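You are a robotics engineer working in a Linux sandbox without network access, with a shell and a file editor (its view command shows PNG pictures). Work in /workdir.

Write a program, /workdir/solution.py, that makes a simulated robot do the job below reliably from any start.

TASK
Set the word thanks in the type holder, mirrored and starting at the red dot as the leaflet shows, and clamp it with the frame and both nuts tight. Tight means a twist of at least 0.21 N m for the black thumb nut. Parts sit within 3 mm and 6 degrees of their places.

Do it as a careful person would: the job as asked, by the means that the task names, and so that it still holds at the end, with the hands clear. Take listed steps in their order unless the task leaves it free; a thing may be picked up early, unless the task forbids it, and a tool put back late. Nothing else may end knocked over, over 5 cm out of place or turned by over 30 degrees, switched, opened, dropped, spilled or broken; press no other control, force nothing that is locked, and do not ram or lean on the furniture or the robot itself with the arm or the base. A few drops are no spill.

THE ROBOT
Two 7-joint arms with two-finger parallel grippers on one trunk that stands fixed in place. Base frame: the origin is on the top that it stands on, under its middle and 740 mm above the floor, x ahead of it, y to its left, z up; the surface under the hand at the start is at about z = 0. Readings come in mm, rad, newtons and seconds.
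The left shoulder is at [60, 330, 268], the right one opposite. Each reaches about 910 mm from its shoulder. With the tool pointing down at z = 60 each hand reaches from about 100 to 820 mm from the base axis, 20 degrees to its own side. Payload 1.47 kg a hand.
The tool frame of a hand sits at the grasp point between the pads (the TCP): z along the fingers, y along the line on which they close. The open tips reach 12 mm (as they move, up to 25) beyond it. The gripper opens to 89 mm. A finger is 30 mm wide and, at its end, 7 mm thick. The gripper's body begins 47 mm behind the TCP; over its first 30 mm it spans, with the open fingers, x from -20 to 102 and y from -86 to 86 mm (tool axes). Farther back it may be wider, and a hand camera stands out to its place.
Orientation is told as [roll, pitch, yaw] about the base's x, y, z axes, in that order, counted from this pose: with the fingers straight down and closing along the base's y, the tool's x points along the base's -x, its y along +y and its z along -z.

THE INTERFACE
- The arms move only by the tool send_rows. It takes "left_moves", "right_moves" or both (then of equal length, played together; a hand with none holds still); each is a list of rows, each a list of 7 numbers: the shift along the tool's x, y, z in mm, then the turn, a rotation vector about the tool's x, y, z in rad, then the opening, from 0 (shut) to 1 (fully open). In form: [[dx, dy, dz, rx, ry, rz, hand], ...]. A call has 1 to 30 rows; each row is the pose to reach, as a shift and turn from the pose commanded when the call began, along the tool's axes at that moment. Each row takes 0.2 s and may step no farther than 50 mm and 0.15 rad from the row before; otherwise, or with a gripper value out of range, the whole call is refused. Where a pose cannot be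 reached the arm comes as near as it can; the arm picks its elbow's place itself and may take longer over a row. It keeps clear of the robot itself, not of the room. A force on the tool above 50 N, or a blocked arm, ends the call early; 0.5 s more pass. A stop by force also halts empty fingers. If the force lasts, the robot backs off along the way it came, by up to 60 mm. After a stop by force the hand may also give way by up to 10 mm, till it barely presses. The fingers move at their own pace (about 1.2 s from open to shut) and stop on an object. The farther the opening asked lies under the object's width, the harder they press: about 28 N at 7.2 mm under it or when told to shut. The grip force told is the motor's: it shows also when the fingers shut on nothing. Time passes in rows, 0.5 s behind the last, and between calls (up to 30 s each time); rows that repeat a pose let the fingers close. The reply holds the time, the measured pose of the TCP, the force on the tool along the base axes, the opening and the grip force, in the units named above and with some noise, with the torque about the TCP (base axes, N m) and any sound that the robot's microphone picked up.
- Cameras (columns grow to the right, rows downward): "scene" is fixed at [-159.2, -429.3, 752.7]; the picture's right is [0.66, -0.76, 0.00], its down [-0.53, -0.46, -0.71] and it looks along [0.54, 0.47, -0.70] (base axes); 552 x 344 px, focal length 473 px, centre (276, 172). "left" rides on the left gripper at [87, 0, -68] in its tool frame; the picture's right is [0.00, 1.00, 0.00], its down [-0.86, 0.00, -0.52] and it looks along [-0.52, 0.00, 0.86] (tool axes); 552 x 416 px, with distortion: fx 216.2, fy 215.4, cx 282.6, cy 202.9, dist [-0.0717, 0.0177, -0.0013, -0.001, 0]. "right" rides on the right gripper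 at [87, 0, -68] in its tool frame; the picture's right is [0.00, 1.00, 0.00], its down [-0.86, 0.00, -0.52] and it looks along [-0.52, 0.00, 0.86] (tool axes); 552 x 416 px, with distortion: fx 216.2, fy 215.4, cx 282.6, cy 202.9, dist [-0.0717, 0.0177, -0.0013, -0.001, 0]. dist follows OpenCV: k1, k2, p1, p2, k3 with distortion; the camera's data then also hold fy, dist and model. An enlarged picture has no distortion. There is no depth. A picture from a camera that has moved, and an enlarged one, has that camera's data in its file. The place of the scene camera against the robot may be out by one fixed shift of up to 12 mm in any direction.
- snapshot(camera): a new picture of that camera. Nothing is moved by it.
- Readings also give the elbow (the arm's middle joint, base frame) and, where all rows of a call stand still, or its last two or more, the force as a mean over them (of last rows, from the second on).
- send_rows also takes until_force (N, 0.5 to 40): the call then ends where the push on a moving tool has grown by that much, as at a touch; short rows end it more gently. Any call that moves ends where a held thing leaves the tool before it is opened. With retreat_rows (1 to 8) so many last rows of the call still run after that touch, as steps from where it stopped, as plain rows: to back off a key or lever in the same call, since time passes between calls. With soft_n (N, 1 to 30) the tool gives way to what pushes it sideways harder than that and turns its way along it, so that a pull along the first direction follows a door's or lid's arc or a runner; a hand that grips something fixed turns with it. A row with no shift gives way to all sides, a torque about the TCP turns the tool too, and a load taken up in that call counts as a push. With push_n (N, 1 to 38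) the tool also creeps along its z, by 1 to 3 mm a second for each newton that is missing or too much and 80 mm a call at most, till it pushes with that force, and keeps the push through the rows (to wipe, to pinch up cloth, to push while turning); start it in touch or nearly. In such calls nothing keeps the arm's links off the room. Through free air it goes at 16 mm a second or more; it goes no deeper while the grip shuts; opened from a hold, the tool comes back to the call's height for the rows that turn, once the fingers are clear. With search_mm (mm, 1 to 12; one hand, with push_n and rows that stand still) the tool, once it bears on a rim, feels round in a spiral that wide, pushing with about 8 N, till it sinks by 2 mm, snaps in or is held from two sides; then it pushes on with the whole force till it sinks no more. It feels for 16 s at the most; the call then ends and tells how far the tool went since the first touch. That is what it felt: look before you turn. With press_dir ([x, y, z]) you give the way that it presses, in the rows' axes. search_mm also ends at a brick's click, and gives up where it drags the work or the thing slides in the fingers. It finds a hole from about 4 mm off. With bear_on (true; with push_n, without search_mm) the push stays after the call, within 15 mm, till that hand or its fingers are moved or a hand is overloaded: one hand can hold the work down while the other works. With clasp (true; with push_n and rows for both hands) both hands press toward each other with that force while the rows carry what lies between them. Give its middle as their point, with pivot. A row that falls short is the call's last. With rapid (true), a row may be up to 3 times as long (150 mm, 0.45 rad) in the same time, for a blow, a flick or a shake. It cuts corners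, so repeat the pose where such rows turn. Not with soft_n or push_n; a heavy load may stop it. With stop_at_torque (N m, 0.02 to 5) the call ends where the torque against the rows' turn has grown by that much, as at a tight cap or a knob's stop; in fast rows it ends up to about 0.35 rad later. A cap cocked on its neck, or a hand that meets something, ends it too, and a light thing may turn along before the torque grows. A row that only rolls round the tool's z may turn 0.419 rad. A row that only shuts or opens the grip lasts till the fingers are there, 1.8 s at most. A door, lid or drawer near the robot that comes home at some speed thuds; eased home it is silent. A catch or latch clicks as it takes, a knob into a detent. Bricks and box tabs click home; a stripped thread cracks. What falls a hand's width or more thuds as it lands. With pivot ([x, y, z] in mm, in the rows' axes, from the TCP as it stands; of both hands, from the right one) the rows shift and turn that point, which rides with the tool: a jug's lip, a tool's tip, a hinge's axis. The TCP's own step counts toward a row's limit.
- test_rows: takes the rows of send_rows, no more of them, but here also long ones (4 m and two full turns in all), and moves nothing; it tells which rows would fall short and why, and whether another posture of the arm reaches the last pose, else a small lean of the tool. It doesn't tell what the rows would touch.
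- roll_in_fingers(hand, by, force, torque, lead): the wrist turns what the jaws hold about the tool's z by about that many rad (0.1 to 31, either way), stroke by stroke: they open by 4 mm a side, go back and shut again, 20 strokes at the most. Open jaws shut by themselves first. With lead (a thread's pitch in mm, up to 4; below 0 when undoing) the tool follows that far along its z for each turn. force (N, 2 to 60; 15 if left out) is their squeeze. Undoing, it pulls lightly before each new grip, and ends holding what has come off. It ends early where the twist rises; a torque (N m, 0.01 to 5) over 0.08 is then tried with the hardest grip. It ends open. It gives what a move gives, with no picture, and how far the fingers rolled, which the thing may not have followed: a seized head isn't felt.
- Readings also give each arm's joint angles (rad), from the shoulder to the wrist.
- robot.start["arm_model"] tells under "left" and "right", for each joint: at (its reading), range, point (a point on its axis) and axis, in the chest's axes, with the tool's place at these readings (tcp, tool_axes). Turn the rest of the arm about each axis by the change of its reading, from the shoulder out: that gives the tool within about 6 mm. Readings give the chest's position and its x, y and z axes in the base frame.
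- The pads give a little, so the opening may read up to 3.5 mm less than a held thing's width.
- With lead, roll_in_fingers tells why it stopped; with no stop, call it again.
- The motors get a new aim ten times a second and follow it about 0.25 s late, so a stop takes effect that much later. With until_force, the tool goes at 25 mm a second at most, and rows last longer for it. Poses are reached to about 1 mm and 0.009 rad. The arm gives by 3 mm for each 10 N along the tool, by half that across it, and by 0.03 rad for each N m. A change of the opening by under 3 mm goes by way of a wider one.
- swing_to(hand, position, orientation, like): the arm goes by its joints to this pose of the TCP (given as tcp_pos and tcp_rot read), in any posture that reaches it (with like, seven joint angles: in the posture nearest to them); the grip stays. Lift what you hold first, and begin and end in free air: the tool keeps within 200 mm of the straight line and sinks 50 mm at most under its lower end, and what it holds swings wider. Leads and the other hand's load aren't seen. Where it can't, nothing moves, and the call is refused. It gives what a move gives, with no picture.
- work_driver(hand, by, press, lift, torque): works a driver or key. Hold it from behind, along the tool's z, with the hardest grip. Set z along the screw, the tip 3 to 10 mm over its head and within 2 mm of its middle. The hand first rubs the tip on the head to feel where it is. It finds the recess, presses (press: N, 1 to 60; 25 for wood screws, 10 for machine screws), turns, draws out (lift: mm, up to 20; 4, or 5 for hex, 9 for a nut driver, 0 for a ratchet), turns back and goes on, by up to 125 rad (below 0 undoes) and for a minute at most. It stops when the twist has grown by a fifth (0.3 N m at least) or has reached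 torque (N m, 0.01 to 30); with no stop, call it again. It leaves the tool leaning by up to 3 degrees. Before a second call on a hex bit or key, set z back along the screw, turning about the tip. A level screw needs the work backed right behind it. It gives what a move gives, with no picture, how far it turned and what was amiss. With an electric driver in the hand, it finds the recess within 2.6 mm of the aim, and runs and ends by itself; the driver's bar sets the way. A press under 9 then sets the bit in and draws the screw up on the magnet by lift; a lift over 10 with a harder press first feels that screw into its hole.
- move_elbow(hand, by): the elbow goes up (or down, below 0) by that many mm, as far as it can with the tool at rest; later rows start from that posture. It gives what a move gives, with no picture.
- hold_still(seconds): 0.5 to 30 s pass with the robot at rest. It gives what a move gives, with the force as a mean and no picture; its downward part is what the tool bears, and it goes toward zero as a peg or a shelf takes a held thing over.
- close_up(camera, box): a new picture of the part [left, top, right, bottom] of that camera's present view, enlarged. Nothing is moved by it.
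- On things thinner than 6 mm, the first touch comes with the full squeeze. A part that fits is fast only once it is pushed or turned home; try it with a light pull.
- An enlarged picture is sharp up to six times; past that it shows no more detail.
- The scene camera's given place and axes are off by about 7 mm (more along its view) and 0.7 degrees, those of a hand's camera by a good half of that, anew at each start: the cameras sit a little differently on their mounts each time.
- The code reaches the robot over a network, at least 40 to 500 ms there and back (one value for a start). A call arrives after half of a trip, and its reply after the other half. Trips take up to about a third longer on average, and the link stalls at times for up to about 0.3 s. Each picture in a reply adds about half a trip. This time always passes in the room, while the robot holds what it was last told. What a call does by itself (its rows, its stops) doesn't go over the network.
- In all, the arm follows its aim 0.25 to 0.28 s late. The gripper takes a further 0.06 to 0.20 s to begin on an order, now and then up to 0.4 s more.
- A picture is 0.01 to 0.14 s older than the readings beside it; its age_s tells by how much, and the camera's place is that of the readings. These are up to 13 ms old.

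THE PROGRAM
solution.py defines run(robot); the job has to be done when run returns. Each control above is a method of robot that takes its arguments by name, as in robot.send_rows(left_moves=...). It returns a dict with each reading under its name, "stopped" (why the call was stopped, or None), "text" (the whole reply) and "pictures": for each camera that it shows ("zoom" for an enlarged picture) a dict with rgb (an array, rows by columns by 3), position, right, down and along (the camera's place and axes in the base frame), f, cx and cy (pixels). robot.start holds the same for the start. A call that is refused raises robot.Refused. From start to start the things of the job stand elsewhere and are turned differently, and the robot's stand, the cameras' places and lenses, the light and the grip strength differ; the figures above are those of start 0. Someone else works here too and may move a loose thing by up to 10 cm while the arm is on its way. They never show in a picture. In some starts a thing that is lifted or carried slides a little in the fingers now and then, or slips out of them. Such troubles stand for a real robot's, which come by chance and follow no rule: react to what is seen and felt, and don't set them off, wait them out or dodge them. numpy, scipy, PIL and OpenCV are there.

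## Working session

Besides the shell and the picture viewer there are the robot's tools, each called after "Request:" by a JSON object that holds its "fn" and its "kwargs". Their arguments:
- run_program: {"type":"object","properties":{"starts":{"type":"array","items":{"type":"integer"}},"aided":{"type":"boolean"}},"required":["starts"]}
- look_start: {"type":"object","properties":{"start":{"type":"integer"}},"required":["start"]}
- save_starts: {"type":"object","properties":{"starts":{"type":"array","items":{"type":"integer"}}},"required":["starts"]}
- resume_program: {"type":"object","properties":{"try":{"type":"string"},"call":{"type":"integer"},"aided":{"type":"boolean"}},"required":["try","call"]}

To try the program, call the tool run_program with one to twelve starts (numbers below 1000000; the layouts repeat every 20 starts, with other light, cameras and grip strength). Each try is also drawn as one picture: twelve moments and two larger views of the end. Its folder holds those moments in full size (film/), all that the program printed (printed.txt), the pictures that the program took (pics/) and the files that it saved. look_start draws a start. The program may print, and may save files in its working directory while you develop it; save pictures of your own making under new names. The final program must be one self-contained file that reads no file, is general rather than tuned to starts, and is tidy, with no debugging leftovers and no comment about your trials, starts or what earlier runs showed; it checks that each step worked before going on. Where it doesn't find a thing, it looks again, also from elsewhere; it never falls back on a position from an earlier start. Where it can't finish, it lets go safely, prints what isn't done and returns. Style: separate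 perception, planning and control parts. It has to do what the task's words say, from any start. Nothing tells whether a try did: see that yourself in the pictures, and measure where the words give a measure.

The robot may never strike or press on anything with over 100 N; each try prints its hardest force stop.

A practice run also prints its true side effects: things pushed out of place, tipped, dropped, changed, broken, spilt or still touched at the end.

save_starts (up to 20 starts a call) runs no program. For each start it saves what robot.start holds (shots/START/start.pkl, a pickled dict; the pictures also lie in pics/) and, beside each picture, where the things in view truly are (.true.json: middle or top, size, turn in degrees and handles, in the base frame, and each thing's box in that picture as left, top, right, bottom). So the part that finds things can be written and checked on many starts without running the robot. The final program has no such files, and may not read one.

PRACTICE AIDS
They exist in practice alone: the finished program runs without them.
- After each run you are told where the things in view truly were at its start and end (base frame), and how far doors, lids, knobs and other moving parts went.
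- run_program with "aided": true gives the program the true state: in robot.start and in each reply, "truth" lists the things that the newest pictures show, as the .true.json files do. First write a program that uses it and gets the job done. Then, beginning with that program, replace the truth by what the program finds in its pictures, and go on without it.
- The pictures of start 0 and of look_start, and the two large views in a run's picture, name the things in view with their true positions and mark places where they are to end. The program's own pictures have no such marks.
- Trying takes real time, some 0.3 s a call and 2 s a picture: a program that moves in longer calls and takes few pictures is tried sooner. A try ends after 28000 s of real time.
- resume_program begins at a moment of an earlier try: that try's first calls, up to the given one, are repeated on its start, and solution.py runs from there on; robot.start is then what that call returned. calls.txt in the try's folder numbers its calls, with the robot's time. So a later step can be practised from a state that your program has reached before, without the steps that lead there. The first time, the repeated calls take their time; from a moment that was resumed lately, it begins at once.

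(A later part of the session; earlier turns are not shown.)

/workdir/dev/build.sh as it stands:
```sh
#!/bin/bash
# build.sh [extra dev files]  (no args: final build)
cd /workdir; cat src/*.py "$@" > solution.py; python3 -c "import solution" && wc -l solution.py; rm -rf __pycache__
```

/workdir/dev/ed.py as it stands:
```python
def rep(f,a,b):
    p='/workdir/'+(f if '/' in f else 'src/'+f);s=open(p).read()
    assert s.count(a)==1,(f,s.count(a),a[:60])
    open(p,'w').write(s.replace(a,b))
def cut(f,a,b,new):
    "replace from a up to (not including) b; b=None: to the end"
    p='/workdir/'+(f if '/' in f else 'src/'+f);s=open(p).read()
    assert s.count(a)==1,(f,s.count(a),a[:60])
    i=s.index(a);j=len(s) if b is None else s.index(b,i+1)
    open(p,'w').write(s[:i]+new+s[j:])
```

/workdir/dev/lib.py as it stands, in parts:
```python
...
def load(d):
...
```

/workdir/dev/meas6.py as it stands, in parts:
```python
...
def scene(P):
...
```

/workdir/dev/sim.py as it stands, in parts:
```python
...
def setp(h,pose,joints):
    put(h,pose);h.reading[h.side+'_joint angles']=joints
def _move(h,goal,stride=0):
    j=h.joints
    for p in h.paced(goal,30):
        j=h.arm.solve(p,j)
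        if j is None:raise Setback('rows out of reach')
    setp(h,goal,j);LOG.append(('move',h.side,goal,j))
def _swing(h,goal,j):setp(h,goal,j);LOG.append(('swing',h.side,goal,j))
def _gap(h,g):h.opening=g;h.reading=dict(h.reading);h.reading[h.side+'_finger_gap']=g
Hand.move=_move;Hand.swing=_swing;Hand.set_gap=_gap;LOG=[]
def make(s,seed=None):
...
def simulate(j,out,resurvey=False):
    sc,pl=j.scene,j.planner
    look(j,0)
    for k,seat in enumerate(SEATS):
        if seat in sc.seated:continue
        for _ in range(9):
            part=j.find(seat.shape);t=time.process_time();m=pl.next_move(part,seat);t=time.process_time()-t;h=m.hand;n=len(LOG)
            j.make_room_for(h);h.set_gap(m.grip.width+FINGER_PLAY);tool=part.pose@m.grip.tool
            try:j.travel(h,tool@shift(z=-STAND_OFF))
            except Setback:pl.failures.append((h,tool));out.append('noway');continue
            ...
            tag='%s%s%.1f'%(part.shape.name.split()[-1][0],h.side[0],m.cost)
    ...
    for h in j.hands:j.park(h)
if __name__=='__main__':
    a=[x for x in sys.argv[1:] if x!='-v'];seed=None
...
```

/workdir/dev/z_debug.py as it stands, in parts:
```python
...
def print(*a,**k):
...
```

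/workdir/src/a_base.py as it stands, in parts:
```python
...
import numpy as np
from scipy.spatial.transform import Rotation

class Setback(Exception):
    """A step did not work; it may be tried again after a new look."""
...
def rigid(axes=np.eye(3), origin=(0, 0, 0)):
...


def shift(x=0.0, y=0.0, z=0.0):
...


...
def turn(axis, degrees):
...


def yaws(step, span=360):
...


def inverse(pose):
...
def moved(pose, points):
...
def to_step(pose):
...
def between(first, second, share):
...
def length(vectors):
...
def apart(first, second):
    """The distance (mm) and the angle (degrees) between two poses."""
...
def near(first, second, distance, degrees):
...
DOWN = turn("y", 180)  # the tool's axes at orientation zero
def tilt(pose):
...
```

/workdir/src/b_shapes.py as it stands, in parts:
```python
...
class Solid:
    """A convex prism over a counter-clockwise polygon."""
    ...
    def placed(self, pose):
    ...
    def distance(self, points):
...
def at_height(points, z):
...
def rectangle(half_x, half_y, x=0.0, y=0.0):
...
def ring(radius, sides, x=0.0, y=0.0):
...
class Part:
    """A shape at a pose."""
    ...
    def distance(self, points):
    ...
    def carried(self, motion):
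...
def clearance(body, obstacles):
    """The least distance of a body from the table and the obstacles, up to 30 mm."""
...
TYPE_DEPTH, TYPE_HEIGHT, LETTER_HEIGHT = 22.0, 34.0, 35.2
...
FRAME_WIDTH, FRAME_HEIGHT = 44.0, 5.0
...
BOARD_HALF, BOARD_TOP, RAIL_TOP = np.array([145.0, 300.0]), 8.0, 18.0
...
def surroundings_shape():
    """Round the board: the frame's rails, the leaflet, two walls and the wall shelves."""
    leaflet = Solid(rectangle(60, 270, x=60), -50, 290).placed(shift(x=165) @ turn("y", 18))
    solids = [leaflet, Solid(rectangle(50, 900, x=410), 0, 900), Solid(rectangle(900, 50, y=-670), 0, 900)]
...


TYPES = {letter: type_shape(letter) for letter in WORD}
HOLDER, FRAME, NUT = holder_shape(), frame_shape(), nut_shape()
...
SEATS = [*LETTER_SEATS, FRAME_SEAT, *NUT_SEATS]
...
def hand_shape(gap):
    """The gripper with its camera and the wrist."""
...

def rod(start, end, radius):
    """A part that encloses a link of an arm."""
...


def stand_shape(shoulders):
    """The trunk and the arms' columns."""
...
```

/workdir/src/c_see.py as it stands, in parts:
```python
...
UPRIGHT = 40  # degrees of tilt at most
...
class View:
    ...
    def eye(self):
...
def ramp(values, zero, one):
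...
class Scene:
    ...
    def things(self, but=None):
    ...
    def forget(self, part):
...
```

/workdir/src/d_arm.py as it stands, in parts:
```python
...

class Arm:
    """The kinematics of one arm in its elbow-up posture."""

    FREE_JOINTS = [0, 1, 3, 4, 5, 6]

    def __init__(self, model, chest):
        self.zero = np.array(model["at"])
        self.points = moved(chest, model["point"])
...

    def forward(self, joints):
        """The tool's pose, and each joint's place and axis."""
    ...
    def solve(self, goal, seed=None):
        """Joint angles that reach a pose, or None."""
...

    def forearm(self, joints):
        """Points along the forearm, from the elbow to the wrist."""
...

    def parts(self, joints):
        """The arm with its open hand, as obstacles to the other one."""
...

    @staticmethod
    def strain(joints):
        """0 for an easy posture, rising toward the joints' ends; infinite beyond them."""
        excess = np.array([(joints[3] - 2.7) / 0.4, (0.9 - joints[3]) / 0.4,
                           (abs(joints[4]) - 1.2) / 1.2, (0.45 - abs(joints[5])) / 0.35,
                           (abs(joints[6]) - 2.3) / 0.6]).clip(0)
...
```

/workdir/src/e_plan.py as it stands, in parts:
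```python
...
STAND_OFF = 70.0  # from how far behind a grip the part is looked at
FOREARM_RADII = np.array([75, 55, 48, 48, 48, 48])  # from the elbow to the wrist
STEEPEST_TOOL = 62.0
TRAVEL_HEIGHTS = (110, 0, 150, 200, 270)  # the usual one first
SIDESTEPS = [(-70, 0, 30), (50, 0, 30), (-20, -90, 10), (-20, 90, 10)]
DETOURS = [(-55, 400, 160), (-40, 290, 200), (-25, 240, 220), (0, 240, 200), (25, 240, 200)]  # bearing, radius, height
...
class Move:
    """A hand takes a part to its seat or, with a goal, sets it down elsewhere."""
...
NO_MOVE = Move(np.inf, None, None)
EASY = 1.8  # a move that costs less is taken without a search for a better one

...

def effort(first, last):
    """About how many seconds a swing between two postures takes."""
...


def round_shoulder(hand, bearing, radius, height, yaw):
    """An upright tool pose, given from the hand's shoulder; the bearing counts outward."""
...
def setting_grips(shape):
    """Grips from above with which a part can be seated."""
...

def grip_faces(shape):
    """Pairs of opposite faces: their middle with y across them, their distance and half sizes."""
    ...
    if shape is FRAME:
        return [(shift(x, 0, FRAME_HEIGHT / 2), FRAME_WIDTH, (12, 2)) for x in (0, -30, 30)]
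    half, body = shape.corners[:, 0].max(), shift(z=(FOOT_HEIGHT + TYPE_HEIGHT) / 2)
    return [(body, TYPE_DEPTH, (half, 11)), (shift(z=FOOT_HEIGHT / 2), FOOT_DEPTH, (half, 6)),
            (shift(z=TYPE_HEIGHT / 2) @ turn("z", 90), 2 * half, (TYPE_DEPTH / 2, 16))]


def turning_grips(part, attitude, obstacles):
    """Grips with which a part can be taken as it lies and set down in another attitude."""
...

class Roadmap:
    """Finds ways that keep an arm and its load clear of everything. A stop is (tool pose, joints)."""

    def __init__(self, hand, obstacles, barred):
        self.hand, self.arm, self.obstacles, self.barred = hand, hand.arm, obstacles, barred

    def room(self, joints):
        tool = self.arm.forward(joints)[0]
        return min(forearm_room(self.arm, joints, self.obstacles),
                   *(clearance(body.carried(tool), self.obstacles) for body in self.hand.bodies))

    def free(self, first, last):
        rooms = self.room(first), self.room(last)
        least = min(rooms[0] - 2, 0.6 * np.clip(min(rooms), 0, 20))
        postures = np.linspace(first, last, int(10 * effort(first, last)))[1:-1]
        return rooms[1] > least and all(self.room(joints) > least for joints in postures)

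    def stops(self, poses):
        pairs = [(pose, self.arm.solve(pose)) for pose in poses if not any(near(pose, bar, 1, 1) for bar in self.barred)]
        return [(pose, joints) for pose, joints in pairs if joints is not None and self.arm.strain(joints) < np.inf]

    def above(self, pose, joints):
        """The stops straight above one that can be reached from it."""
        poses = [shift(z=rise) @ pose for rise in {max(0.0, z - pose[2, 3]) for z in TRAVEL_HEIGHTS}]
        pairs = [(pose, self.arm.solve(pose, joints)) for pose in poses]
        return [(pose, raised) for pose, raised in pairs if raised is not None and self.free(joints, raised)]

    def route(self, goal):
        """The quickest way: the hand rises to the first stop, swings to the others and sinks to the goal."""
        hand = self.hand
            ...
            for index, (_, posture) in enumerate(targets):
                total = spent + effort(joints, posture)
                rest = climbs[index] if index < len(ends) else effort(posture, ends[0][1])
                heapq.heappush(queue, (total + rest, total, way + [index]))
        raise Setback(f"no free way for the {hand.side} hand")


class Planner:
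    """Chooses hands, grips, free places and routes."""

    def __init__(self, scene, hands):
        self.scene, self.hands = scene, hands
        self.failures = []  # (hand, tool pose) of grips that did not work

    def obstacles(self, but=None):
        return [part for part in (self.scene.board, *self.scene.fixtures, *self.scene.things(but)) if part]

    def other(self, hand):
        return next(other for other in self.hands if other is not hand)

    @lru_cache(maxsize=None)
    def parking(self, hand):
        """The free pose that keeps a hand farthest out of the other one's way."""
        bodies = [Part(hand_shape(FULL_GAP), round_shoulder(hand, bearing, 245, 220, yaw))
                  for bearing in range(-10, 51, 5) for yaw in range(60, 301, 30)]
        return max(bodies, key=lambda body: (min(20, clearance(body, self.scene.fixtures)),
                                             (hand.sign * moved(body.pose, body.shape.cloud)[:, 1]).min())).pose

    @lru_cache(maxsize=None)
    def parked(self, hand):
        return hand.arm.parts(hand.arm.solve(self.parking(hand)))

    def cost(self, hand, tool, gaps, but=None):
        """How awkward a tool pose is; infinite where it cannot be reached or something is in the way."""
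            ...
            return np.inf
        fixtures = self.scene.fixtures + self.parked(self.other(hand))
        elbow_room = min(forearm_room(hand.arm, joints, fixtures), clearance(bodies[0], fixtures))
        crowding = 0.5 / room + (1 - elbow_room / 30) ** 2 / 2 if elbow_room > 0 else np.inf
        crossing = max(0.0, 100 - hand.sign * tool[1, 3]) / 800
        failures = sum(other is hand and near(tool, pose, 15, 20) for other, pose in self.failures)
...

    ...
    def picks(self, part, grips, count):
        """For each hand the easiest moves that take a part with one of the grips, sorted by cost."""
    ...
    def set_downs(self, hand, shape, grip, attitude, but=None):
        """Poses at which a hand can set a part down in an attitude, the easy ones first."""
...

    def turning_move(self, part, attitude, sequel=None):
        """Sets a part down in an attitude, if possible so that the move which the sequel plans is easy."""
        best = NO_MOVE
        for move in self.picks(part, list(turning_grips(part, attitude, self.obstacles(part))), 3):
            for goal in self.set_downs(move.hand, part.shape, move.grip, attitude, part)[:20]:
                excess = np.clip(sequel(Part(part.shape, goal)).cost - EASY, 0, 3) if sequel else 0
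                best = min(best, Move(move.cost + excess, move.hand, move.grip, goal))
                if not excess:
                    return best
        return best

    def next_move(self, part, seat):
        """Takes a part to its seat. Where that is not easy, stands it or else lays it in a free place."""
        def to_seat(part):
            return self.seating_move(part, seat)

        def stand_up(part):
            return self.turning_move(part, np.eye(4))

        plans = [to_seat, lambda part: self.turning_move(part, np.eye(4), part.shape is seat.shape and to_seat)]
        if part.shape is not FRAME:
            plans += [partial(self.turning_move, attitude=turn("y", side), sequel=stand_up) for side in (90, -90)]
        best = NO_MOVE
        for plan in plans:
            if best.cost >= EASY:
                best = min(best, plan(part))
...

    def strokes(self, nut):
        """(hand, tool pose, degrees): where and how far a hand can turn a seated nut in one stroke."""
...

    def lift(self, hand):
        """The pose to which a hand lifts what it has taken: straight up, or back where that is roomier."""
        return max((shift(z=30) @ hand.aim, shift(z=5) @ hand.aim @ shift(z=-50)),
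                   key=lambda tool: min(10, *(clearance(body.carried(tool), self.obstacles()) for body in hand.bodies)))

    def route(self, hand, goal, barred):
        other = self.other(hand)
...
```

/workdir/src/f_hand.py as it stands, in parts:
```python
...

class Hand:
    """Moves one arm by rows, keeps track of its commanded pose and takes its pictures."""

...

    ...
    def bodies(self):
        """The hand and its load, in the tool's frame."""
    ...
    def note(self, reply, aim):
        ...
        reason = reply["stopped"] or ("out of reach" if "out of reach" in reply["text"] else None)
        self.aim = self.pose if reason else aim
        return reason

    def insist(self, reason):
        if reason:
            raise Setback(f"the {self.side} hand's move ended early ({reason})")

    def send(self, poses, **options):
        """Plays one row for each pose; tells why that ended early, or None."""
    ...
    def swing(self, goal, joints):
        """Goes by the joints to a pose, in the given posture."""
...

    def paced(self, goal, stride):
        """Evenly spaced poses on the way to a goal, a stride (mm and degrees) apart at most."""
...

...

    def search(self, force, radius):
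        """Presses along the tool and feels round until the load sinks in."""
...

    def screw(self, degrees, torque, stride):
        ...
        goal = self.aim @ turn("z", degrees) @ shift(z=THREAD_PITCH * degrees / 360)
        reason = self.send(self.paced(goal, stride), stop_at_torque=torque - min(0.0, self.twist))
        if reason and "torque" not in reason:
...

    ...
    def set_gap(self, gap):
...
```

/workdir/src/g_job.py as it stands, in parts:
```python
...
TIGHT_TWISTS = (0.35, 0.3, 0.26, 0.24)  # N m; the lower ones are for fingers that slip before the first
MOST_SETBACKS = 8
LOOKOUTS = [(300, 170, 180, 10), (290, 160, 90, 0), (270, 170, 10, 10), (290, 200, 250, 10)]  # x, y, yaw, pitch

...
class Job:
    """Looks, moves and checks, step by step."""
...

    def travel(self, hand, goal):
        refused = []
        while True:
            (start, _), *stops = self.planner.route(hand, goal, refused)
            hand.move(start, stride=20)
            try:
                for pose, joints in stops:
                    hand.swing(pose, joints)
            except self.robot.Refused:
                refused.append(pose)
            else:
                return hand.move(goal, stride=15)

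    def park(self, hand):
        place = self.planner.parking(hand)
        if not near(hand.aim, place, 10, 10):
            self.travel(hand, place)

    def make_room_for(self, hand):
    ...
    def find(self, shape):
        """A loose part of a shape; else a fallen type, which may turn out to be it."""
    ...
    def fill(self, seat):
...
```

```bash
cd /workdir; mkdir -p bak && cp -r src bak/src_021; cd dev; cat > t.py <<'E'
import json,glob,numpy as np
for s in range(20):
    T=json.load(open(glob.glob('/workdir/shots/%d/pics/*scene*.true.json'%s)[0]))
    T=T if isinstance(T,list) else T.get('things',T)
    d={t['name']:t for t in T}
    if 'leaflet' in d:print(s,np.array(d['leaflet']['centre'])-d['type project board']['centre'],d['leaflet']['yaw'],d['type project board']['yaw'],end=' | ')
E
python3 t.py
cat > t.py <<'E'
from ed import *
cut('b_shapes.py','def rod(start','def stand_shape','')
rep('b_shapes.py','Solid(rectangle(60, 270, x=60), -50, 290).placed(shift(x=165)','Solid(rectangle(60, 310, x=60), -50, 290).placed(shift(x=158)')
rep('d_arm.py','''class Arm:
''','''def chain(start, end, radii):
    """Balls (centre and radius) along a line."""
    return np.c_[np.linspace(start, end, len(radii)), radii]


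def ball_room(first, second):
    return (length(first[:, None, :3] - second[:, :3]) - first[:, 3:] - second[:, 3]).min()


class Arm:
''')
rep('d_arm.py','''    FREE_JOINTS = [0, 1, 3, 4, 5, 6]
''','''    FREE_JOINTS = [0, 1, 3, 4, 5, 6]
    HAND_BALLS = np.array([(0, 0, -255, 46), (0, 0, -205, 46), (0, 0, -155, 48), (0, 0, -115, 56), (12, 0, -70, 56),
                           (0, -23, -28, 49), (0, 23, -28, 49), (91, 0, -80, 27)])
''')
cut('d_arm.py','    def forearm(self','    @staticmethod','''    def balls(self, joints):
        """Balls round the column and shoulder, the upper arm, the forearm and the hand, as wide as
        the room that the robot keeps from itself."""
        tool, (shoulder, _, _, elbow, _, wrist, _), axes = self.forward(joints)
        return (np.r_[chain(shoulder * (1, 1, 0), shoulder, [68] * 9),
                      chain(shoulder - 71 * axes[1], shoulder + 71 * axes[1], [72] * 5)],
                chain(shoulder, elbow, [70] * 6),
                np.r_[chain(elbow, wrist, (75, 55, 48, 46, 42, 50)),
                      chain(wrist - 35 * axes[5], wrist + 35 * axes[5], (42, 42))],
                np.c_[moved(tool, self.HAND_BALLS[:, :3]), self.HAND_BALLS[:, 3]])

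    def rooms(self, joints, obstacles, other_arm):
        """How far the forearm is from the obstacles, and the arm from its column and the other arm's balls."""
        column, upper, forearm, hand = self.balls(joints)
        return np.array([min((obstacle.distance(forearm[:, :3]) - forearm[:, 3]).min() for obstacle in obstacles),
                         min(ball_room(np.r_[forearm, hand], column),
                             ball_room(np.r_[upper, forearm, hand], np.vstack(other_arm)))])

''')
rep('d_arm.py','(0.45 - abs(joints[5])) / 0.35','(0.45 - joints[5]) / 0.35')

f='e_plan.py'
cut(f,'FOREARM_RADII','DETOURS','''STEEPEST_TOOL = 66.0
CARRY_HEIGHT = 22.0  # the finger tips pass over a part that has slipped out at this height
TRAVEL_HEIGHTS = (110, 0, 150, 200, 270)  # the usual one first
SIDESTEPS = at_height(ring(80, 6)[:, ::-1], 20)
''') if 0 else None
rep(f,'''FOREARM_RADII = np.array([75, 55, 48, 48, 48, 48])  # from the elbow to the wrist
STEEPEST_TOOL = 62.0
''','''STEEPEST_TOOL = 66.0
CARRY_HEIGHT = 22.0  # low, but so that the finger tips clear a part that has fallen from them
''')
rep(f,'SIDESTEPS = [(-70, 0, 30), (50, 0, 30), (-20, -90, 10), (-20, 90, 10)]','SIDESTEPS = at_height(ring(80, 6)[:, ::-1], 15)')
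cut(f,'EASY = 1.8','def effort','''EASY, HARD = 1.8, 3.5  # costs from which one more move, or several, are worth a thought


''')
rep(f,'''        return [(shift(x, 0, FRAME_HEIGHT / 2), FRAME_WIDTH, (12, 2)) for x in (0, -30, 30)]
''','''        return [(shift(x, y, FRAME_HEIGHT / 2), FRAME_WIDTH - 2 * abs(y), (12, 2))
                for x, y in ((0, 0), (-30, 0), (30, 0), (0, -17), (0, 17))]
''')
rep(f,'''            (shift(z=TYPE_HEIGHT / 2) @ turn("z", 90), 2 * half, (TYPE_DEPTH / 2, 16))]
''','''            (shift(z=TYPE_HEIGHT / 2) @ turn("z", 90), 2 * half, (TYPE_DEPTH / 2, 16)),
            (shift(z=LETTER_HEIGHT / 2) @ turn("x", 90), LETTER_HEIGHT, (half - 2, 8))]
''')
cut(f,'class Roadmap:','    def stops(self','''class Roadmap:
    """Finds ways that keep an arm and its load clear of everything. A stop is (tool pose, joints)."""

    def __init__(self, hand, obstacles, other_arm, things):
        self.hand, self.arm, self.obstacles, self.other_arm = hand, hand.arm, obstacles, other_arm
        self.barred = []  # poses that the robot has refused
        self.footprints = hand.load and KDTree(np.vstack([moved(part.pose, part.shape.cloud)[:, :2] for part in things]))

    def room(self, joints):
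        """The distances from the obstacles and from the robot itself."""
        tool = self.arm.forward(joints)[0]
        least = min(clearance(body.carried(tool), self.obstacles) for body in self.hand.bodies)
        return np.minimum(self.arm.rooms(joints, self.obstacles, self.other_arm), (least, np.inf))

    def free(self, first, last):
        start, end = self.room(first), self.room(last)
        least = np.minimum(start - 2, 0.6 * np.minimum(start, end).clip(0, (20, 10)))
        postures = np.linspace(first, last, int(10 * effort(first, last)))[1:-1]
        return all(end > least) and all(all(self.room(joints) > least) for joints in postures)

    def hazard(self, first, last):
        """The cost of the length of a leg, and more of that on which the load hangs over other things."""
        if not self.hand.load:
            return 0.0
        track = np.array([self.arm.forward(joints)[0][:2, 3] for joints in np.linspace(first, last, 12)])
        exposed = ramp(self.footprints.query((track[1:] + track[:-1]) / 2)[0], 35, 15)
        return length(np.diff(track, axis=0)) @ (1 + 12 * exposed) / 400

''')
rep(f,'total = spent + effort(joints, posture)\n','total = spent + effort(joints, posture) + self.hazard(joints, posture)\n')
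rep(f,'''        raise Setback(f"no free way for the {hand.side} hand")
''','''        raise Setback(f"no free way for the {hand.side} hand")

    def lowest(self, tool, joints):
        """The height to which the tool can sink from a pose to carry its load low."""
        spare = clearance(self.hand.load.carried(shift(z=-500) @ tool), []) + 500 - BOARD_TOP - CARRY_HEIGHT
        steps = int(np.ceil(spare / 12))
        for _ in range(steps):
            lower = shift(z=-spare / steps) @ tool
            joints = self.arm.solve(lower, joints)
            if joints is None or min(self.room(joints)) < 12:
                break
            tool = lower
        return tool[2, 3]

    def trail(self, goal, stride):
        """Tool poses a stride apart along the route to a goal; a load keeps as low as it can."""
        stops = self.route(goal)
        postures = [stops[0][1]]
        for (start, first), (end, last) in zip(stops, stops[1:]):
            steps = max(apart(start, end)[0] / stride, abs(last - first).max() / 0.1)
            postures += list(np.linspace(first, last, int(1.2 * steps) + 2)[1:])
        poses = np.array([self.arm.forward(joints)[0] for joints in postures])
        if self.hand.load:
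            order = np.arange(len(poses))
            slopes = stride * (abs(order[:, None] - order) - 1).clip(0)
            heights = ([self.lowest(*stop) for stop in zip(poses, postures)] - slopes).max(1)
            poses[:, 2, 3] = np.minimum(poses[:, 2, 3], heights)
        return [*poses, goal]
''')
rep(f,'return hand.arm.parts(hand.arm.solve(self.parking(hand)))','return hand.arm.balls(hand.arm.solve(self.parking(hand)))')
cut(f,'        fixtures = self.scene.fixtures + self.parked','        crossing = ','''        rooms = np.minimum(hand.arm.rooms(joints, self.scene.fixtures, self.parked(self.other(hand))),
                           (clearance(bodies[0], self.scene.fixtures), 30))
        crowding = 0.5 / room + (1 - min(rooms) / 30) ** 2 if min(rooms) > 0 else np.inf
''')
cut(f,'    def turning_move','    def strokes','''    def turning_move(self, part, attitude, sequel=None):
        """Sets a part down in an attitude, if possible so that the move which the sequel plans is easy."""
        best = NO_MOVE
        for move in self.picks(part, list(turning_grips(part, attitude, self.obstacles(part))), 3):
            for goal in self.set_downs(move.hand, part.shape, move.grip, attitude, part)[:20]:
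                after = min(HARD, sequel(Part(part.shape, goal)).cost) if sequel else 0
                best = min(best, Move(max(move.cost, after) + 0.5, move.hand, move.grip, goal))
                if after < EASY:
                    return best
        return best

    def next_move(self, part, seat):
        """Takes a part to its seat. Where that is not easy, stands it or else lays it in a free place."""
        to_seat, stand_up = partial(self.seating_move, seat=seat), partial(self.turning_move, attitude=np.eye(4))
        best = to_seat(part)
        if best.cost > EASY:
            best = min(best, stand_up(part, sequel=part.shape is seat.shape and to_seat))
        for attitude in side_attitudes(part.shape):
            if best.cost > HARD:
                best = min(best, self.turning_move(part, attitude, stand_up))
        if best.cost == np.inf and tilt(part.pose) > UPRIGHT:
            best = self.turning_move(part, rigid(part.pose[:3, :3]))
        return best

''')
rep(f,'''def grip_faces(shape):''','''def side_attitudes(shape):
    """The attitudes in which a part lies on a side, halfway between upside down and upright."""
    return [] if shape is FRAME else [turn("y", 90) @ yaw for yaw in yaws(60 if shape is NUT else 180)]


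def grip_faces(shape):''')
rep(f,'shift(z=30) @ hand.aim, shift(z=5)','shift(z=CARRY_HEIGHT) @ hand.aim, shift(z=5)')
cut(f,'    def route(self, hand, goal, barred)',None,'''    def roadmap(self, hand):
        other = self.other(hand)
        return Roadmap(hand, self.obstacles(), other.arm.balls(other.joints), self.scene.things())
''')
rep('a_base.py','from scipy.spatial.transform','from scipy.spatial import KDTree\nfrom scipy.spatial.transform')
f='f_hand.py'
cut(f,'    def paced(self','    def search','''    def follow(self, poses, stride):
        self.insist(self.send(paced([self.aim, *poses], stride)))

    def move(self, goal, stride=30.0):
        if not near(self.aim, goal, 0.05, 0.05):
            self.follow([goal], stride)

    def feel(self, goal, force, stride=2.0):
        """Moves gently toward a goal; tells whether a touch ended that early."""
        return self.send(paced([self.aim, goal], stride), until_force=force) is not None

''')
rep(f,'''class Hand:
''','''def paced(poses, stride):
    """The way along poses, without the first, in steps of a stride (mm and degrees) at most."""
    way = []
    for start, end in zip(poses, poses[1:]):
        steps = int(max(np.array(apart(start, end)) / (stride, min(8, stride)))) + 1
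        way += [between(start, end, (step + 1) / steps) for step in range(steps)]
    return way


class Hand:
''')
rep(f,'''        self.aim = self.pose if reason else aim
        return reason
''','''        self.aim = self.pose if reason else aim
        if self.load and self.gap < self.opening + 3 or self.load and "left the tool" in (reason or ""):
            lost, self.load = self.load, None
            raise Setback(f"the {lost.shape.name} has slipped out of the fingers")
        return reason
''')
f='g_job.py'
cut(f,'    def travel(self','    def park(','''    def travel(self, hand, goal):
        """Swings an empty, upright hand to a goal. Any other one keeps to a trail, by rows."""
        roadmap = self.planner.roadmap(hand)
        if hand.load or max(tilt(pose @ DOWN) for pose in (hand.aim, goal)) > 20:
            stride = CARRY_STRIDE if hand.load else 30
            return hand.follow(roadmap.trail(goal, stride), 1.3 * stride)
        while True:
            (start, _), *stops = roadmap.route(goal)
            hand.move(start, stride=20)
            try:
                for pose, joints in stops:
                    hand.swing(pose, joints)
            except self.robot.Refused:
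                roadmap.barred.append(pose)
            else:
                return hand.move(goal, stride=15)

''')
rep(f,'MOST_SETBACKS = 8\n','CARRY_STRIDE = 14.0\nMOST_SETBACKS = 8\n')
f='dev/sim.py'
cut(f,'def _move(','def _swing','''def _move(h,poses,stride=0):
    j=h.joints;goal=poses[-1]
    for p in paced([h.aim,*poses],30):
        j=h.arm.solve(p,j)
        if j is None:raise Setback('rows out of reach')
    setp(h,goal,j);LOG.append(('move',h.side,goal,j,poses,h.load))
''')
rep(f,'Hand.move=_move','Hand.follow=_move')
rep(f,"t=time.process_time()-t;h=m.hand;n=len(LOG)\n","t=time.process_time()-t;h=m.hand;n=len(LOG)\n            if h is None:raise Setback('no hand for '+part.shape.name)\n")
E
python3 t.py; cat all.sh; (OMP_NUM_THREADS=1 python3 sim.py 0 6 &  OMP_NUM_THREADS=1 python3 sim.py 18 19; wait)
```

```text
0 [277.  -8. 124.] -90.0 -88.0 | 1 [268.  87. 124.] -92.0 -90.0 | 2 [265.   0. 124.] -90.0 -90.0 | 3 [268. -43. 124.] -89.0 -90.0 | 4 [267.  13. 124.] -90.0 -90.0 | 5 [265. -15. 124.] -91.0 -90.0 | 6 [265.   0. 124.] -90.0 -90.0 | 7 [268.  21. 124.] -90.0 -91.0 | 8 [272. -41. 124.] -89.0 -89.0 | 9 [265.  33. 124.] -89.0 -90.0 | 10 [264. -73. 124.] -88.0 -90.0 | 11 [275.  83. 124.] -90.0 -91.0 | 12 [262.   8. 124.] -90.0 -89.0 | 13 [268. -21. 124.] -91.0 -90.0 | 14 [260.  63. 124.] -89.0 -90.0 | 15 [264.  38. 124.] -89.0 -90.0 | 16 [265.   0. 124.] -90.0 -90.0 | 17 [269.   6. 124.] -90.0 -91.0 | 18 [268. -52. 124.] -89.0 -90.0 | 19 [272.  10. 124.] -90.0 -90.0 | #!/bin/bash
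cd /workdir/dev; export OMP_NUM_THREADS=1 OPENBLAS_NUM_THREADS=1
python3 sim.py "$@" 0 1 2 3 4 5 6 7 8 9 10 > /tmp/a.txt 2>&1 & python3 sim.py "$@" 11 12 13 14 15 16 17 18 19 > /tmp/b.txt 2>&1; wait; cat /tmp/a.txt /tmp/b.txtTraceback (most recent call last):
  File "/workdir/dev/sim.py", line 62, in <module>
    try:simulate(make(s,seed),out,seed is not None)
        ~~~~~~~~^^^^^^^^^^^^^^^^^^^^^^^^^^^^^^^^^^^
  File "/workdir/dev/sim.py", line 34, in simulate
    look(j,0)
    ~~~~^^^^^
  File "/workdir/dev/sim.py", line 31, in look
    j.travel(hand,shift(x,hand.sign*y,300)@turn('z',hand.sign*yaw)@turn('y',pitch)@DOWN);hand.set_gap(FULL_GAP)
    ~~~~~~~~^^^^^^^^^^^^^^^^^^^^^^^^^^^^^^^^^^^^^^^^^^^^^^^^^^^^^^^^^^^^^^^^^^^^^^^^^^^^
  File "/workdir/src/g_job.py", line 40, in travel
    (start, _), *stops = roadmap.route(goal)
                         ~~~~~~~~~~~~~^^^^^^
  File "/workdir/src/e_plan.py", line 153, in route
    targets = ends + [stop for stop in self.stops(detours) if self.room(stop[1]) > 5]
                                                              ^^^^^^^^^^^^^^^^^^^^^^
ValueError: The truth value of an array with more than one element is ambiguous. Use a.any() or a.all()
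Traceback (most recent call last):
  File "/workdir/dev/sim.py", line 62, in <module>
    try:simulate(make(s,seed),out,seed is not None)
        ~~~~~~~~^^^^^^^^^^^^^^^^^^^^^^^^^^^^^^^^^^^
  File "/workdir/dev/sim.py", line 34, in simulate
    look(j,0)
    ~~~~^^^^^
  File "/workdir/dev/sim.py", line 31, in look
    j.travel(hand,shift(x,hand.sign*y,300)@turn('z',hand.sign*yaw)@turn('y',pitch)@DOWN);hand.set_gap(FULL_GAP)
    ~~~~~~~~^^^^^^^^^^^^^^^^^^^^^^^^^^^^^^^^^^^^^^^^^^^^^^^^^^^^^^^^^^^^^^^^^^^^^^^^^^^^
  File "/workdir/src/g_job.py", line 40, in travel
    (start, _), *stops = roadmap.route(goal)
                         ~~~~~~~~~~~~~^^^^^^
  File "/workdir/src/e_plan.py", line 153, in route
    targets = ends + [stop for stop in self.stops(detours) if self.room(stop[1]) > 5]
                                                              ^^^^^^^^^^^^^^^^^^^^^^
ValueError: The truth value of an array with more than one element is ambiguous. Use a.any() or a.all()
```

```bash
cd /workdir/dev; python3 - <<'E'
from ed import *
rep('e_plan.py','if self.room(stop[1]) > 5]','if min(self.room(stop[1])) > 5]')
rep('f_hand.py','''        if self.load and self.gap < self.opening + 3 or self.load and "left the tool" in (reason or ""):''','''        if self.load and (self.gap < self.opening + 3 or "left the tool" in reply["text"]):''')
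rep('f_hand.py','self.send(self.paced(goal, stride), stop_at','self.send(paced([self.aim, goal], stride), stop_at')
E
(OMP_NUM_THREADS=1 python3 sim.py 0 6 &  OMP_NUM_THREADS=1 python3 sim.py 18 19; wait)
```

```text
0 Tl0.5 Hl0.7 Ar0.9~4 Nr0.5 Kl0.5~4 Sl1.6*(w16 t30>0 7s) Sl0.9 fl0.8 nr0.6 [r150] nr0.8 [l150] 101s
18 Tl0.6~4 Hr2.2*(w22 t30>0 5s) Hl1.7~4 Al1.5*(w22 t30>0 5s) Ar0.8 Nr2.5*(w21 t38>0 6s) Nl1.6*(w22 t15>0 6s) Nl0.5 Kr1.0~5 FAIL no hand for letter S 168s
19 Tr1.0~4 Hr1.9*(w24 t30>0 5s) Hr0.7 Ar1.6*(w22 t22>0 5s) Ar0.7 Nl2.2*(w21 t30>0 5s) Nl1.2 Kl1.5*(w22 t38>0 5s) Kl0.8 FAIL no hand for letter S 103s
6 Tl0.9 noway noway Hr2.6*(w35 t22>90 164s) Hr2.1*(w22 t38>0 2s) Hr0.6 Al1.4*(w22 t30>0 6s) Al0.6 Nl0.9 Kl0.5 Sl0.9 fl0.7 nr1.0~4 [r120] nr0.7 [r150] 333s
```

```bash
cd /workdir/dev; cat > t_grip.py <<'E'
"t_grip.py layout LETTER : why grips fail"
from sim import *
def why(pl,hand,tool,gaps,but):
    bodies=[Part(hand_shape(round(g)),tool) for g in gaps];room=min(clearance(b,pl.obstacles(but)) for b in bodies);q=hand.arm.solve(tool)
    if q is None:return room,-99,-99,9,q
    r=hand.arm.rooms(q,pl.scene.fixtures,pl.parked(pl.other(hand)));return room,r[0],r[1],hand.arm.strain(q),q
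def table(pl,part,grips,n=8):
    R=[]
    for g in grips:
        for h in pl.hands:
            t=part.pose@g.tool;a=why(pl,h,t,(g.width+10,g.width),part);b=why(pl,h,t@shift(z=-70),(g.width+10,),part)
            m=np.minimum(a[:3],b[:3]);R.append((min(m)-100*(max(a[3],b[3])>8),h.side,g.width,round(tilt(t@DOWN)),m,round(a[3],1),round(b[3],1),a[4]))
    for s in('left','right'):
        for r in sorted([r for r in R if r[1]==s],key=lambda r:-r[0])[:n]:print('  ',*r[1:])
if __name__=='__main__':
    j=make(int(sys.argv[1]));sc,pl=j.scene,j.planner;L=sys.argv[2]
    for k,seat in enumerate(SEATS):
        if seat.shape is TYPES[L]:break
        sc.forget(j.find(seat.shape));sc.fill(seat,seat.carried(sc.holder.pose))
    part=j.find(TYPES[L]);print(part.middle,tilt(part.pose),[pl.parking(h)[:3,3] for h in j.hands])
    for nm,att in(('up',np.eye(4)),('same',rigid(part.pose[:3,:3]))):
        print(nm);table(pl,part,list(turning_grips(part,att,pl.obstacles(part))),3)
    print('seat');table(pl,seat.carried(sc.holder.pose),setting_grips(part.shape),4)
E
OMP_NUM_THREADS=1 python3 t_grip.py 18 S & OMP_NUM_THREADS=1 python3 t_grip.py 19 S > /tmp/b.txt; wait; cat /tmp/b.txt;  OMP_NUM_THREADS=1 python3 t_grip.py 6 H; grep -h "PLAN\|SETBACK" ../runs/020_start18/log.txt | cut -c1-200
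```

```text
[ 97.34 231.96   8.73] 91.62490379309621 [array([217.35, 517.7 , 220.  ]), array([ 217.61, -517.66,  220.  ])]
up
   left 22.0 54 [-24.06  38.65 -26.04] 0.4 0.0 [ 2.32  0.03  0.    2.94 -0.47  1.1  -0.1 ]
   left 22.0 47 [ -7.15  15.98 -27.29] 0.7 0.2 [ 2.26 -0.17  0.    3.04 -0.48  1.05 -0.17]
   left 22.0 62 [-39.25  48.89 -24.17] 0.1 0.0 [ 2.37  0.2   0.    2.83 -0.45  1.17 -0.05]
   right 22.0 62 [  1.99 -25.58 -23.7 ] 0.2 0.1 [ 1.89  0.73  0.    1.86 -1.28  1.16  2.53]
   right 22.0 62 [-39.25 -25.62 -23.7 ] 0.0 0.0 [ 1.89  0.73  0.    1.85 -1.28  1.16 -0.61]
   right 22.0 54 [  2.07 -40.44 -25.88] 0.1 0.0 [ 1.84  0.67  0.    1.89 -1.22  1.04  2.45]
same
   left 32.0 51 [-17.12  19.86 -21.91] 0.4 0.1 [ 0.21 -0.03  0.    2.95  0.45  1.08  0.12]
   left 32.0 43 [ -3.47  19.3  -24.24] 0.8 0.3 [ 0.28 -0.22  0.    3.06  0.46  1.02  0.19]
   left 22.0 54 [-23.48  38.77 -25.62] 0.4 0.0 [ 2.32  0.03  0.    2.94 -0.46  1.1  -0.1 ]
   right 32.0 51 [  2.13  16.06 -21.57] 0.1 0.2 [ 1.21  1.06  0.    1.12  0.65  1.6  -2.44]
   right 32.0 51 [-17.12  16.23 -21.57] 0.0 0.2 [1.21 1.06 0.   1.12 0.65 1.6  0.7 ]
   right 32.0 43 [  1.95  25.56 -24.13] 0.1 0.0 [ 1.24  0.95  0.    1.27  0.59  1.45 -2.44]
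seat
   left 22.0 0 [ 3.   91.92 96.25] 0.5 0.5 [1.21 0.2  0.   2.33 0.   0.61 2.73]
   left 22.0 0 [ 3.   91.95 95.83] 0.5 0.5 [1.21 0.19 0.   2.33 0.   0.62 2.73]
   left 22.0 0 [ 3.   91.92 56.86] 0.0 0.0 [ 1.21  0.2   0.    2.33  0.    0.61 -0.41]
   left 22.0 0 [ 3.   91.95 55.39] 0.0 0.0 [ 1.21  0.19  0.    2.33  0.    0.62 -0.41]
   right 22.0 0 [ 3.   46.71 66.94] 0.2 0.1 [ 1.   -0.27  0.    2.88 -0.    0.53 -0.52]
   right 22.0 0 [ 3.   48.94 67.5 ] 0.2 0.1 [ 1.   -0.28  0.    2.87 -0.    0.55 -0.52]
   right 22.0 0 [ 3.   46.71 67.  ] 0.5 0.4 [ 1.   -0.27  0.    2.88 -0.    0.53  2.62]
   right 22.0 0 [ 3.   48.94 67.55] 0.5 0.3 [ 1.   -0.28  0.    2.87 -0.    0.55  2.62]
[172. 349.  25.] 0.0 [array([217.35, 517.7 , 220.  ]), array([ 272.31, -452.48,  220.  ])]
up
   left 32.0 30 [ 0.32 29.1  12.99] 0.7 0.2 [-0.16 -0.35  0.    3.03 -0.    0.99 -0.  ]
   left 22.0 30 [-9.72 37.04 23.89] 0.5 0.1 [-0.16 -0.37  0.    2.98 -0.    1.05 -0.  ]
   left 32.0 45 [-10.52 -13.68  26.14] 0.1 0.0 [-0.16 -0.01  0.    2.79 -0.    1.14 -0.  ]
   right 16.5 52 [  2.62  33.52 -20.17] 0.9 0.8 [ 1.39  0.73  0.    1.73  2.21  0.33 -2.45]
   right 16.5 52 [-12.31  33.52 -20.17] 0.8 0.7 [1.39 0.73 0.   1.73 2.21 0.33 0.69]
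   right 16.5 30 [  3.22  25.21 -24.6 ] 0.4 0.2 [ 1.42  0.74  0.    1.72  0.71  0.23 -0.97]
same
   left 32.0 30 [ 0.32 29.1  12.99] 0.7 0.2 [-0.16 -0.35  0.    3.03 -0.    0.99 -0.  ]
   left 22.0 30 [-9.72 37.04 23.89] 0.5 0.1 [-0.16 -0.37  0.    2.98 -0.    1.05 -0.  ]
   left 32.0 45 [-10.52 -13.68  26.14] 0.1 0.0 [-0.16 -0.01  0.    2.79 -0.    1.14 -0.  ]
   right 16.5 52 [  2.62  33.52 -20.17] 0.9 0.8 [ 1.39  0.73  0.    1.73  2.21  0.33 -2.45]
   right 16.5 52 [-12.31  33.52 -20.17] 0.8 0.7 [1.39 0.73 0.   1.73 2.21 0.33 0.69]
   right 16.5 30 [  3.22  25.21 -24.6 ] 0.4 0.2 [ 1.42  0.74  0.    1.72  0.71  0.23 -0.97]
seat
   left 22.0 0 [ 3.   47.09 78.  ] 0.1 0.0 [ 1.3  -0.21  0.    2.82  0.    0.53 -0.97]
   left 22.0 0 [ 3.   49.43 78.52] 0.1 0.0 [ 1.3  -0.22  0.    2.82  0.    0.54 -0.97]
   left 22.0 0 [ 3.   47.09 78.01] 0.1 0.0 [ 1.3  -0.21  0.    2.82  0.    0.53  2.17]
   left 22.0 0 [ 3.   49.43 78.53] 0.1 0.0 [ 1.3  -0.22  0.    2.82  0.    0.54  2.17]
   right 22.0 0 [  3.    25.57 123.24] 0.4 0.4 [ 1.35  0.01  0.    2.59  0.    0.54 -2.66]
   right 22.0 0 [  3.    25.57 122.92] 0.4 0.4 [ 1.35 -0.    0.    2.59  0.    0.56 -2.66]
   right 22.0 0 [  3.    25.57 107.45] 0.0 0.0 [1.35 0.01 0.   2.59 0.   0.54 0.48]
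   right 22.0 0 [  3.    25.57 106.39] 0.0 0.0 [ 1.35 -0.    0.    2.59  0.    0.56  0.48]
[ 141.59 -123.87   12.27] 90.7650890882893 [array([217.35, 517.8 , 220.  ]), array([ 260.82, -470.4 ,  220.  ])]
up
   left 22.0 61 [-13.57 -30.77  77.06] 0.4 0.3 [ 1.86  0.54  0.    2.19 -1.24  1.16  2.68]
   left 22.0 61 [-34.91 -30.78  77.06] 0.0 0.0 [ 1.86  0.54  0.    2.19 -1.24  1.16 -0.46]
   left 22.0 53 [ -6.09 -39.49  77.13] 0.3 0.2 [ 1.81  0.47  0.    2.23 -1.2   1.03  2.61]
   right 22.0 31 [ 2.42 28.07 42.94] 0.8 0.4 [ 1.69 -0.24  0.    2.99 -0.83  0.73  2.58]
   right 22.0 31 [ 2.42 28.09 42.95] 0.5 0.3 [ 1.69 -0.24  0.    2.99 -0.83  0.73 -0.56]
   right 22.0 46 [ 2.27 25.4  69.2 ] 1.0 0.6 [ 1.91 -0.02  0.    2.87 -0.87  0.97  2.84]
same
   left 22.0 1 [ 3.74 23.68 32.44] 0.0 0.0 [ 1.43  0.31  0.    2.3  -0.03  0.53  1.29]
   left 22.0 1 [ 3.74 23.7  32.44] 0.0 0.0 [ 1.43  0.31  0.    2.3  -0.03  0.53 -1.85]
   left 22.0 22 [ 2.83 74.91 51.24] 0.0 0.0 [1.29 0.4  0.   2.13 0.46 0.84 0.78]
   right 22.0 38 [ 2.87 23.49 55.43] 0.3 0.2 [ 1.81 -0.13  0.    2.93 -0.86  0.85 -0.42]
   right 22.0 38 [ 2.87 23.47 55.42] 0.8 0.4 [ 1.81 -0.13  0.    2.93 -0.86  0.85  2.72]
   right 22.0 22 [ 2.83 31.49 42.36] 0.6 0.3 [ 1.03 -0.27  0.    3.    0.61  0.65  0.67]
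seat
   left 22.0 0 [ 3.   49.22 76.14] 0.7 0.6 [ 0.94 -0.23  0.    2.83 -0.    0.54  2.77]
   left 22.0 0 [ 3.   46.91 75.62] 0.1 0.0 [ 0.94 -0.22  0.    2.84 -0.    0.53 -0.37]
   left 22.0 0 [ 3.   49.22 76.15] 0.1 0.0 [ 0.94 -0.23  0.    2.83 -0.    0.54 -0.37]
   left 22.0 0 [ 3.   46.91 75.61] 0.7 0.6 [ 0.94 -0.22  0.    2.84 -0.    0.53  2.77]
   right 22.0 0 [  3.   105.96  59.48] 0.0 0.0 [ 1.17  0.21  0.    2.3   0.    0.63 -0.67]
   right 22.0 0 [  3.   105.52 107.11] 0.1 0.1 [1.17 0.22 0.   2.31 0.   0.62 2.48]
   right 22.0 0 [  3.  105.9 106.7] 0.1 0.1 [1.17 0.21 0.   2.3  0.   0.63 2.48]
   right 22.0 0 [  3.   105.57  60.92] 0.0 0.0 [ 1.17  0.22  0.    2.31  0.    0.62 -0.67]
38 PLAN letter T [288.3 183.4  24.7] left cost 0.56 w 22.0 weak 0.00 tooltilt 0 None cpu 0.3
38 SETBACK no free way for the right hand
50 SETBACK the holder with its red dot was not found
72 PLAN letter T [291.4 185.3  24.5] right cost 0.71 w 22.0 weak 0.00 tooltilt 0 None cpu 0.4
72 SETBACK no free way for the left hand
91 PLAN letter T [290.  182.4  24.6] left cost 1.00 w 22.0 weak 0.00 tooltilt 0 None cpu 0.3
91 SETBACK no free way for the right hand
111 PLAN letter T [288.1 183.5  24.5] right cost 1.32 w 22.0 weak 0.00 tooltilt 0 None cpu 0.3
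111 SETBACK no free way for the left hand
111 SETBACK no free way for the left hand
111 SETBACK no free way for the right hand
```

```bash
cd /workdir; cat > dev/x_probe2.py <<'E'


def run(robot):
    import pickle
    job=Job(robot);rng=np.random.default_rng(int(abs(robot.start['left_tcp_pos'][0])*10));out=[]
    for hand in sorted(job.hands, key=lambda hand: hand.sign * hand.aim[1, 3]):
        hand.move(rigid(hand.aim[:3, :3], (280, hand.sign * 170, 300)))
    def go(h,p):h.swing(p,h.arm.solve(p))
    o,h=job.hands
    go(o,round_shoulder(o,50,245,220,180))
    for gap in (0,27,45):
        h.set_gap(gap)
        for yaw in (90,180,270):
            go(h,round_shoulder(h,-52,400,150,yaw))
            for k in range(70):
                kind=('other','other','own')[k%3]
                c={'other':o.arm.shoulder[:2],'own':h.arm.shoulder[:2]}[kind]
                z=rng.uniform(20,70);t=rng.uniform(10,66)
                b={'other':h.sign*rng.uniform(20,75),'own':-h.sign*rng.uniform(0,80)}[kind];a=b+rng.uniform(-70,70);b=np.radians(b);d=np.array([np.cos(b),np.sin(b)])
                R=(turn('z',a)@turn('y',t)@turn('z',-a+rng.uniform(-45,45))@h.aim)[:3,:3]
                p1=rigid(R,(*(c+d*310),z));p2=rigid(R,(*(c+d*60),z))
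                rows=[[*to_step(inverse(h.aim)@p).tolist(),gap/89] for p in(p1,p2)]
                try:txt=robot.test_rows(**{h.side+'_moves':rows})['text']
                except robot.Refused as e:txt='REFUSED '+str(e)
                out.append(dict(side=h.side,kind=kind,q0=h.joints,qo=o.joints,p0=h.aim,p1=p1,p2=p2,text=txt,gap=gap))
    pickle.dump((out,{k:v for k,v in robot.start.items()}),open('probe.pkl','wb'))
E
dev/build.sh dev/x_probe2.py
```

```text
1870 solution.py
```

Request:
{"fn": "run_program", "kwargs": {"starts": [0,1], "aided": true}}

```text
start 0: the program ran to its end; ended at 341 s after 645 calls; force stops 0; side effects: none; picture: runs/024_start0/film.png
truly, at the start (base frame, mm): type holder middle [322.0, 4.0, 30.0], turned -88.0 degrees; letter t type middle [357.0, 155.0, 25.0], turned 7.0 degrees; letter h type middle [266.0, -173.0, 25.0], turned 129.0 degrees; letter a type middle [288.0, 214.0, 25.0], turned 137.0 degrees; letter n type middle [331.0, -203.0, 25.0], turned 18.0 degrees; letter k type middle [422.0, 245.0, 25.0], turned -11.0 degrees; letter s type middle [221.0, 236.0, 25.0], turned -110.0 degrees; blue clamp frame middle [447.0, 8.0, 21.0], turned -88.0 degrees; black thumb nut middle [398.0, -148.0, 15.0], turned 16.0 degrees; black thumb nut middle [408.0, -269.0, 15.0], turned -13.0 degrees; type project board middle [362.0, 5.0, 9.0], turned -88.0 degrees; leaflet middle [639.0, -3.0, 133.0], turned -90.0 degrees
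truly, at the end (base frame, mm): type holder middle [322.0, 4.0, 30.0], turned -88.0 degrees; letter t type middle [357.0, 155.0, 25.0], turned 7.0 degrees; letter h type middle [266.0, -173.0, 25.0], turned 129.0 degrees; letter a type middle [288.0, 214.0, 25.0], turned 137.0 degrees; letter n type middle [331.0, -203.0, 25.0], turned 18.0 degrees; letter k type middle [422.0, 245.0, 25.0], turned -11.0 degrees; letter s type middle [221.0, 236.0, 25.0], turned -110.0 degrees; blue clamp frame middle [447.0, 8.0, 21.0], turned -88.0 degrees; black thumb nut middle [398.0, -148.0, 15.0], turned 16.0 degrees; black thumb nut middle [408.0, -269.0, 15.0], turned -13.0 degrees; type project board middle [362.0, 5.0, 9.0], turned -88.0 degrees; leaflet middle [639.0, -3.0, 133.0], turned -90.0 degrees

start 1: the program ran to its end; ended at 88 s after 645 calls; force stops 0; side effects: none; picture: runs/024_start1/film.png
truly, at the start (base frame, mm): type holder middle [286.0, -45.0, 30.0], turned 88.0 degrees; letter t type middle [419.0, 144.0, 25.0], turned -55.0 degrees; letter h type middle [327.0, -211.0, 25.0], turned 117.0 degrees; letter a type middle [282.0, 119.0, 25.0], turned 19.0 degrees; letter n type middle [228.0, -243.0, 25.0], turned 13.0 degrees; letter k type middle [381.0, 363.0, 17.0], turned -121.0 degrees; letter s type middle [231.0, 275.0, 25.0], turned 152.0 degrees; blue clamp frame middle [455.0, -10.0, 21.0], turned -90.0 degrees; black thumb nut middle [379.0, -88.0, 15.0], turned 99.0 degrees; black thumb nut middle [412.0, -230.0, 15.0], turned 166.0 degrees; type project board middle [370.0, -10.0, 9.0], turned -90.0 degrees; leaflet middle [638.0, 77.0, 133.0], turned -92.0 degrees
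truly, at the end (base frame, mm): type holder middle [286.0, -45.0, 30.0], turned 88.0 degrees; letter t type middle [419.0, 144.0, 25.0], turned -55.0 degrees; letter h type middle [327.0, -211.0, 25.0], turned 117.0 degrees; letter a type middle [282.0, 119.0, 25.0], turned 19.0 degrees; letter n type middle [228.0, -243.0, 25.0], turned 13.0 degrees; letter k type middle [381.0, 363.0, 17.0], turned -121.0 degrees; letter s type middle [231.0, 275.0, 25.0], turned 152.0 degrees; blue clamp frame middle [455.0, -10.0, 21.0], turned -90.0 degrees; black thumb nut middle [379.0, -88.0, 15.0], turned 99.0 degrees; black thumb nut middle [412.0, -230.0, 15.0], turned 166.0 degrees; type project board middle [370.0, -10.0, 9.0], turned -90.0 degrees; leaflet middle [638.0, 77.0, 133.0], turned -92.0 degrees
```

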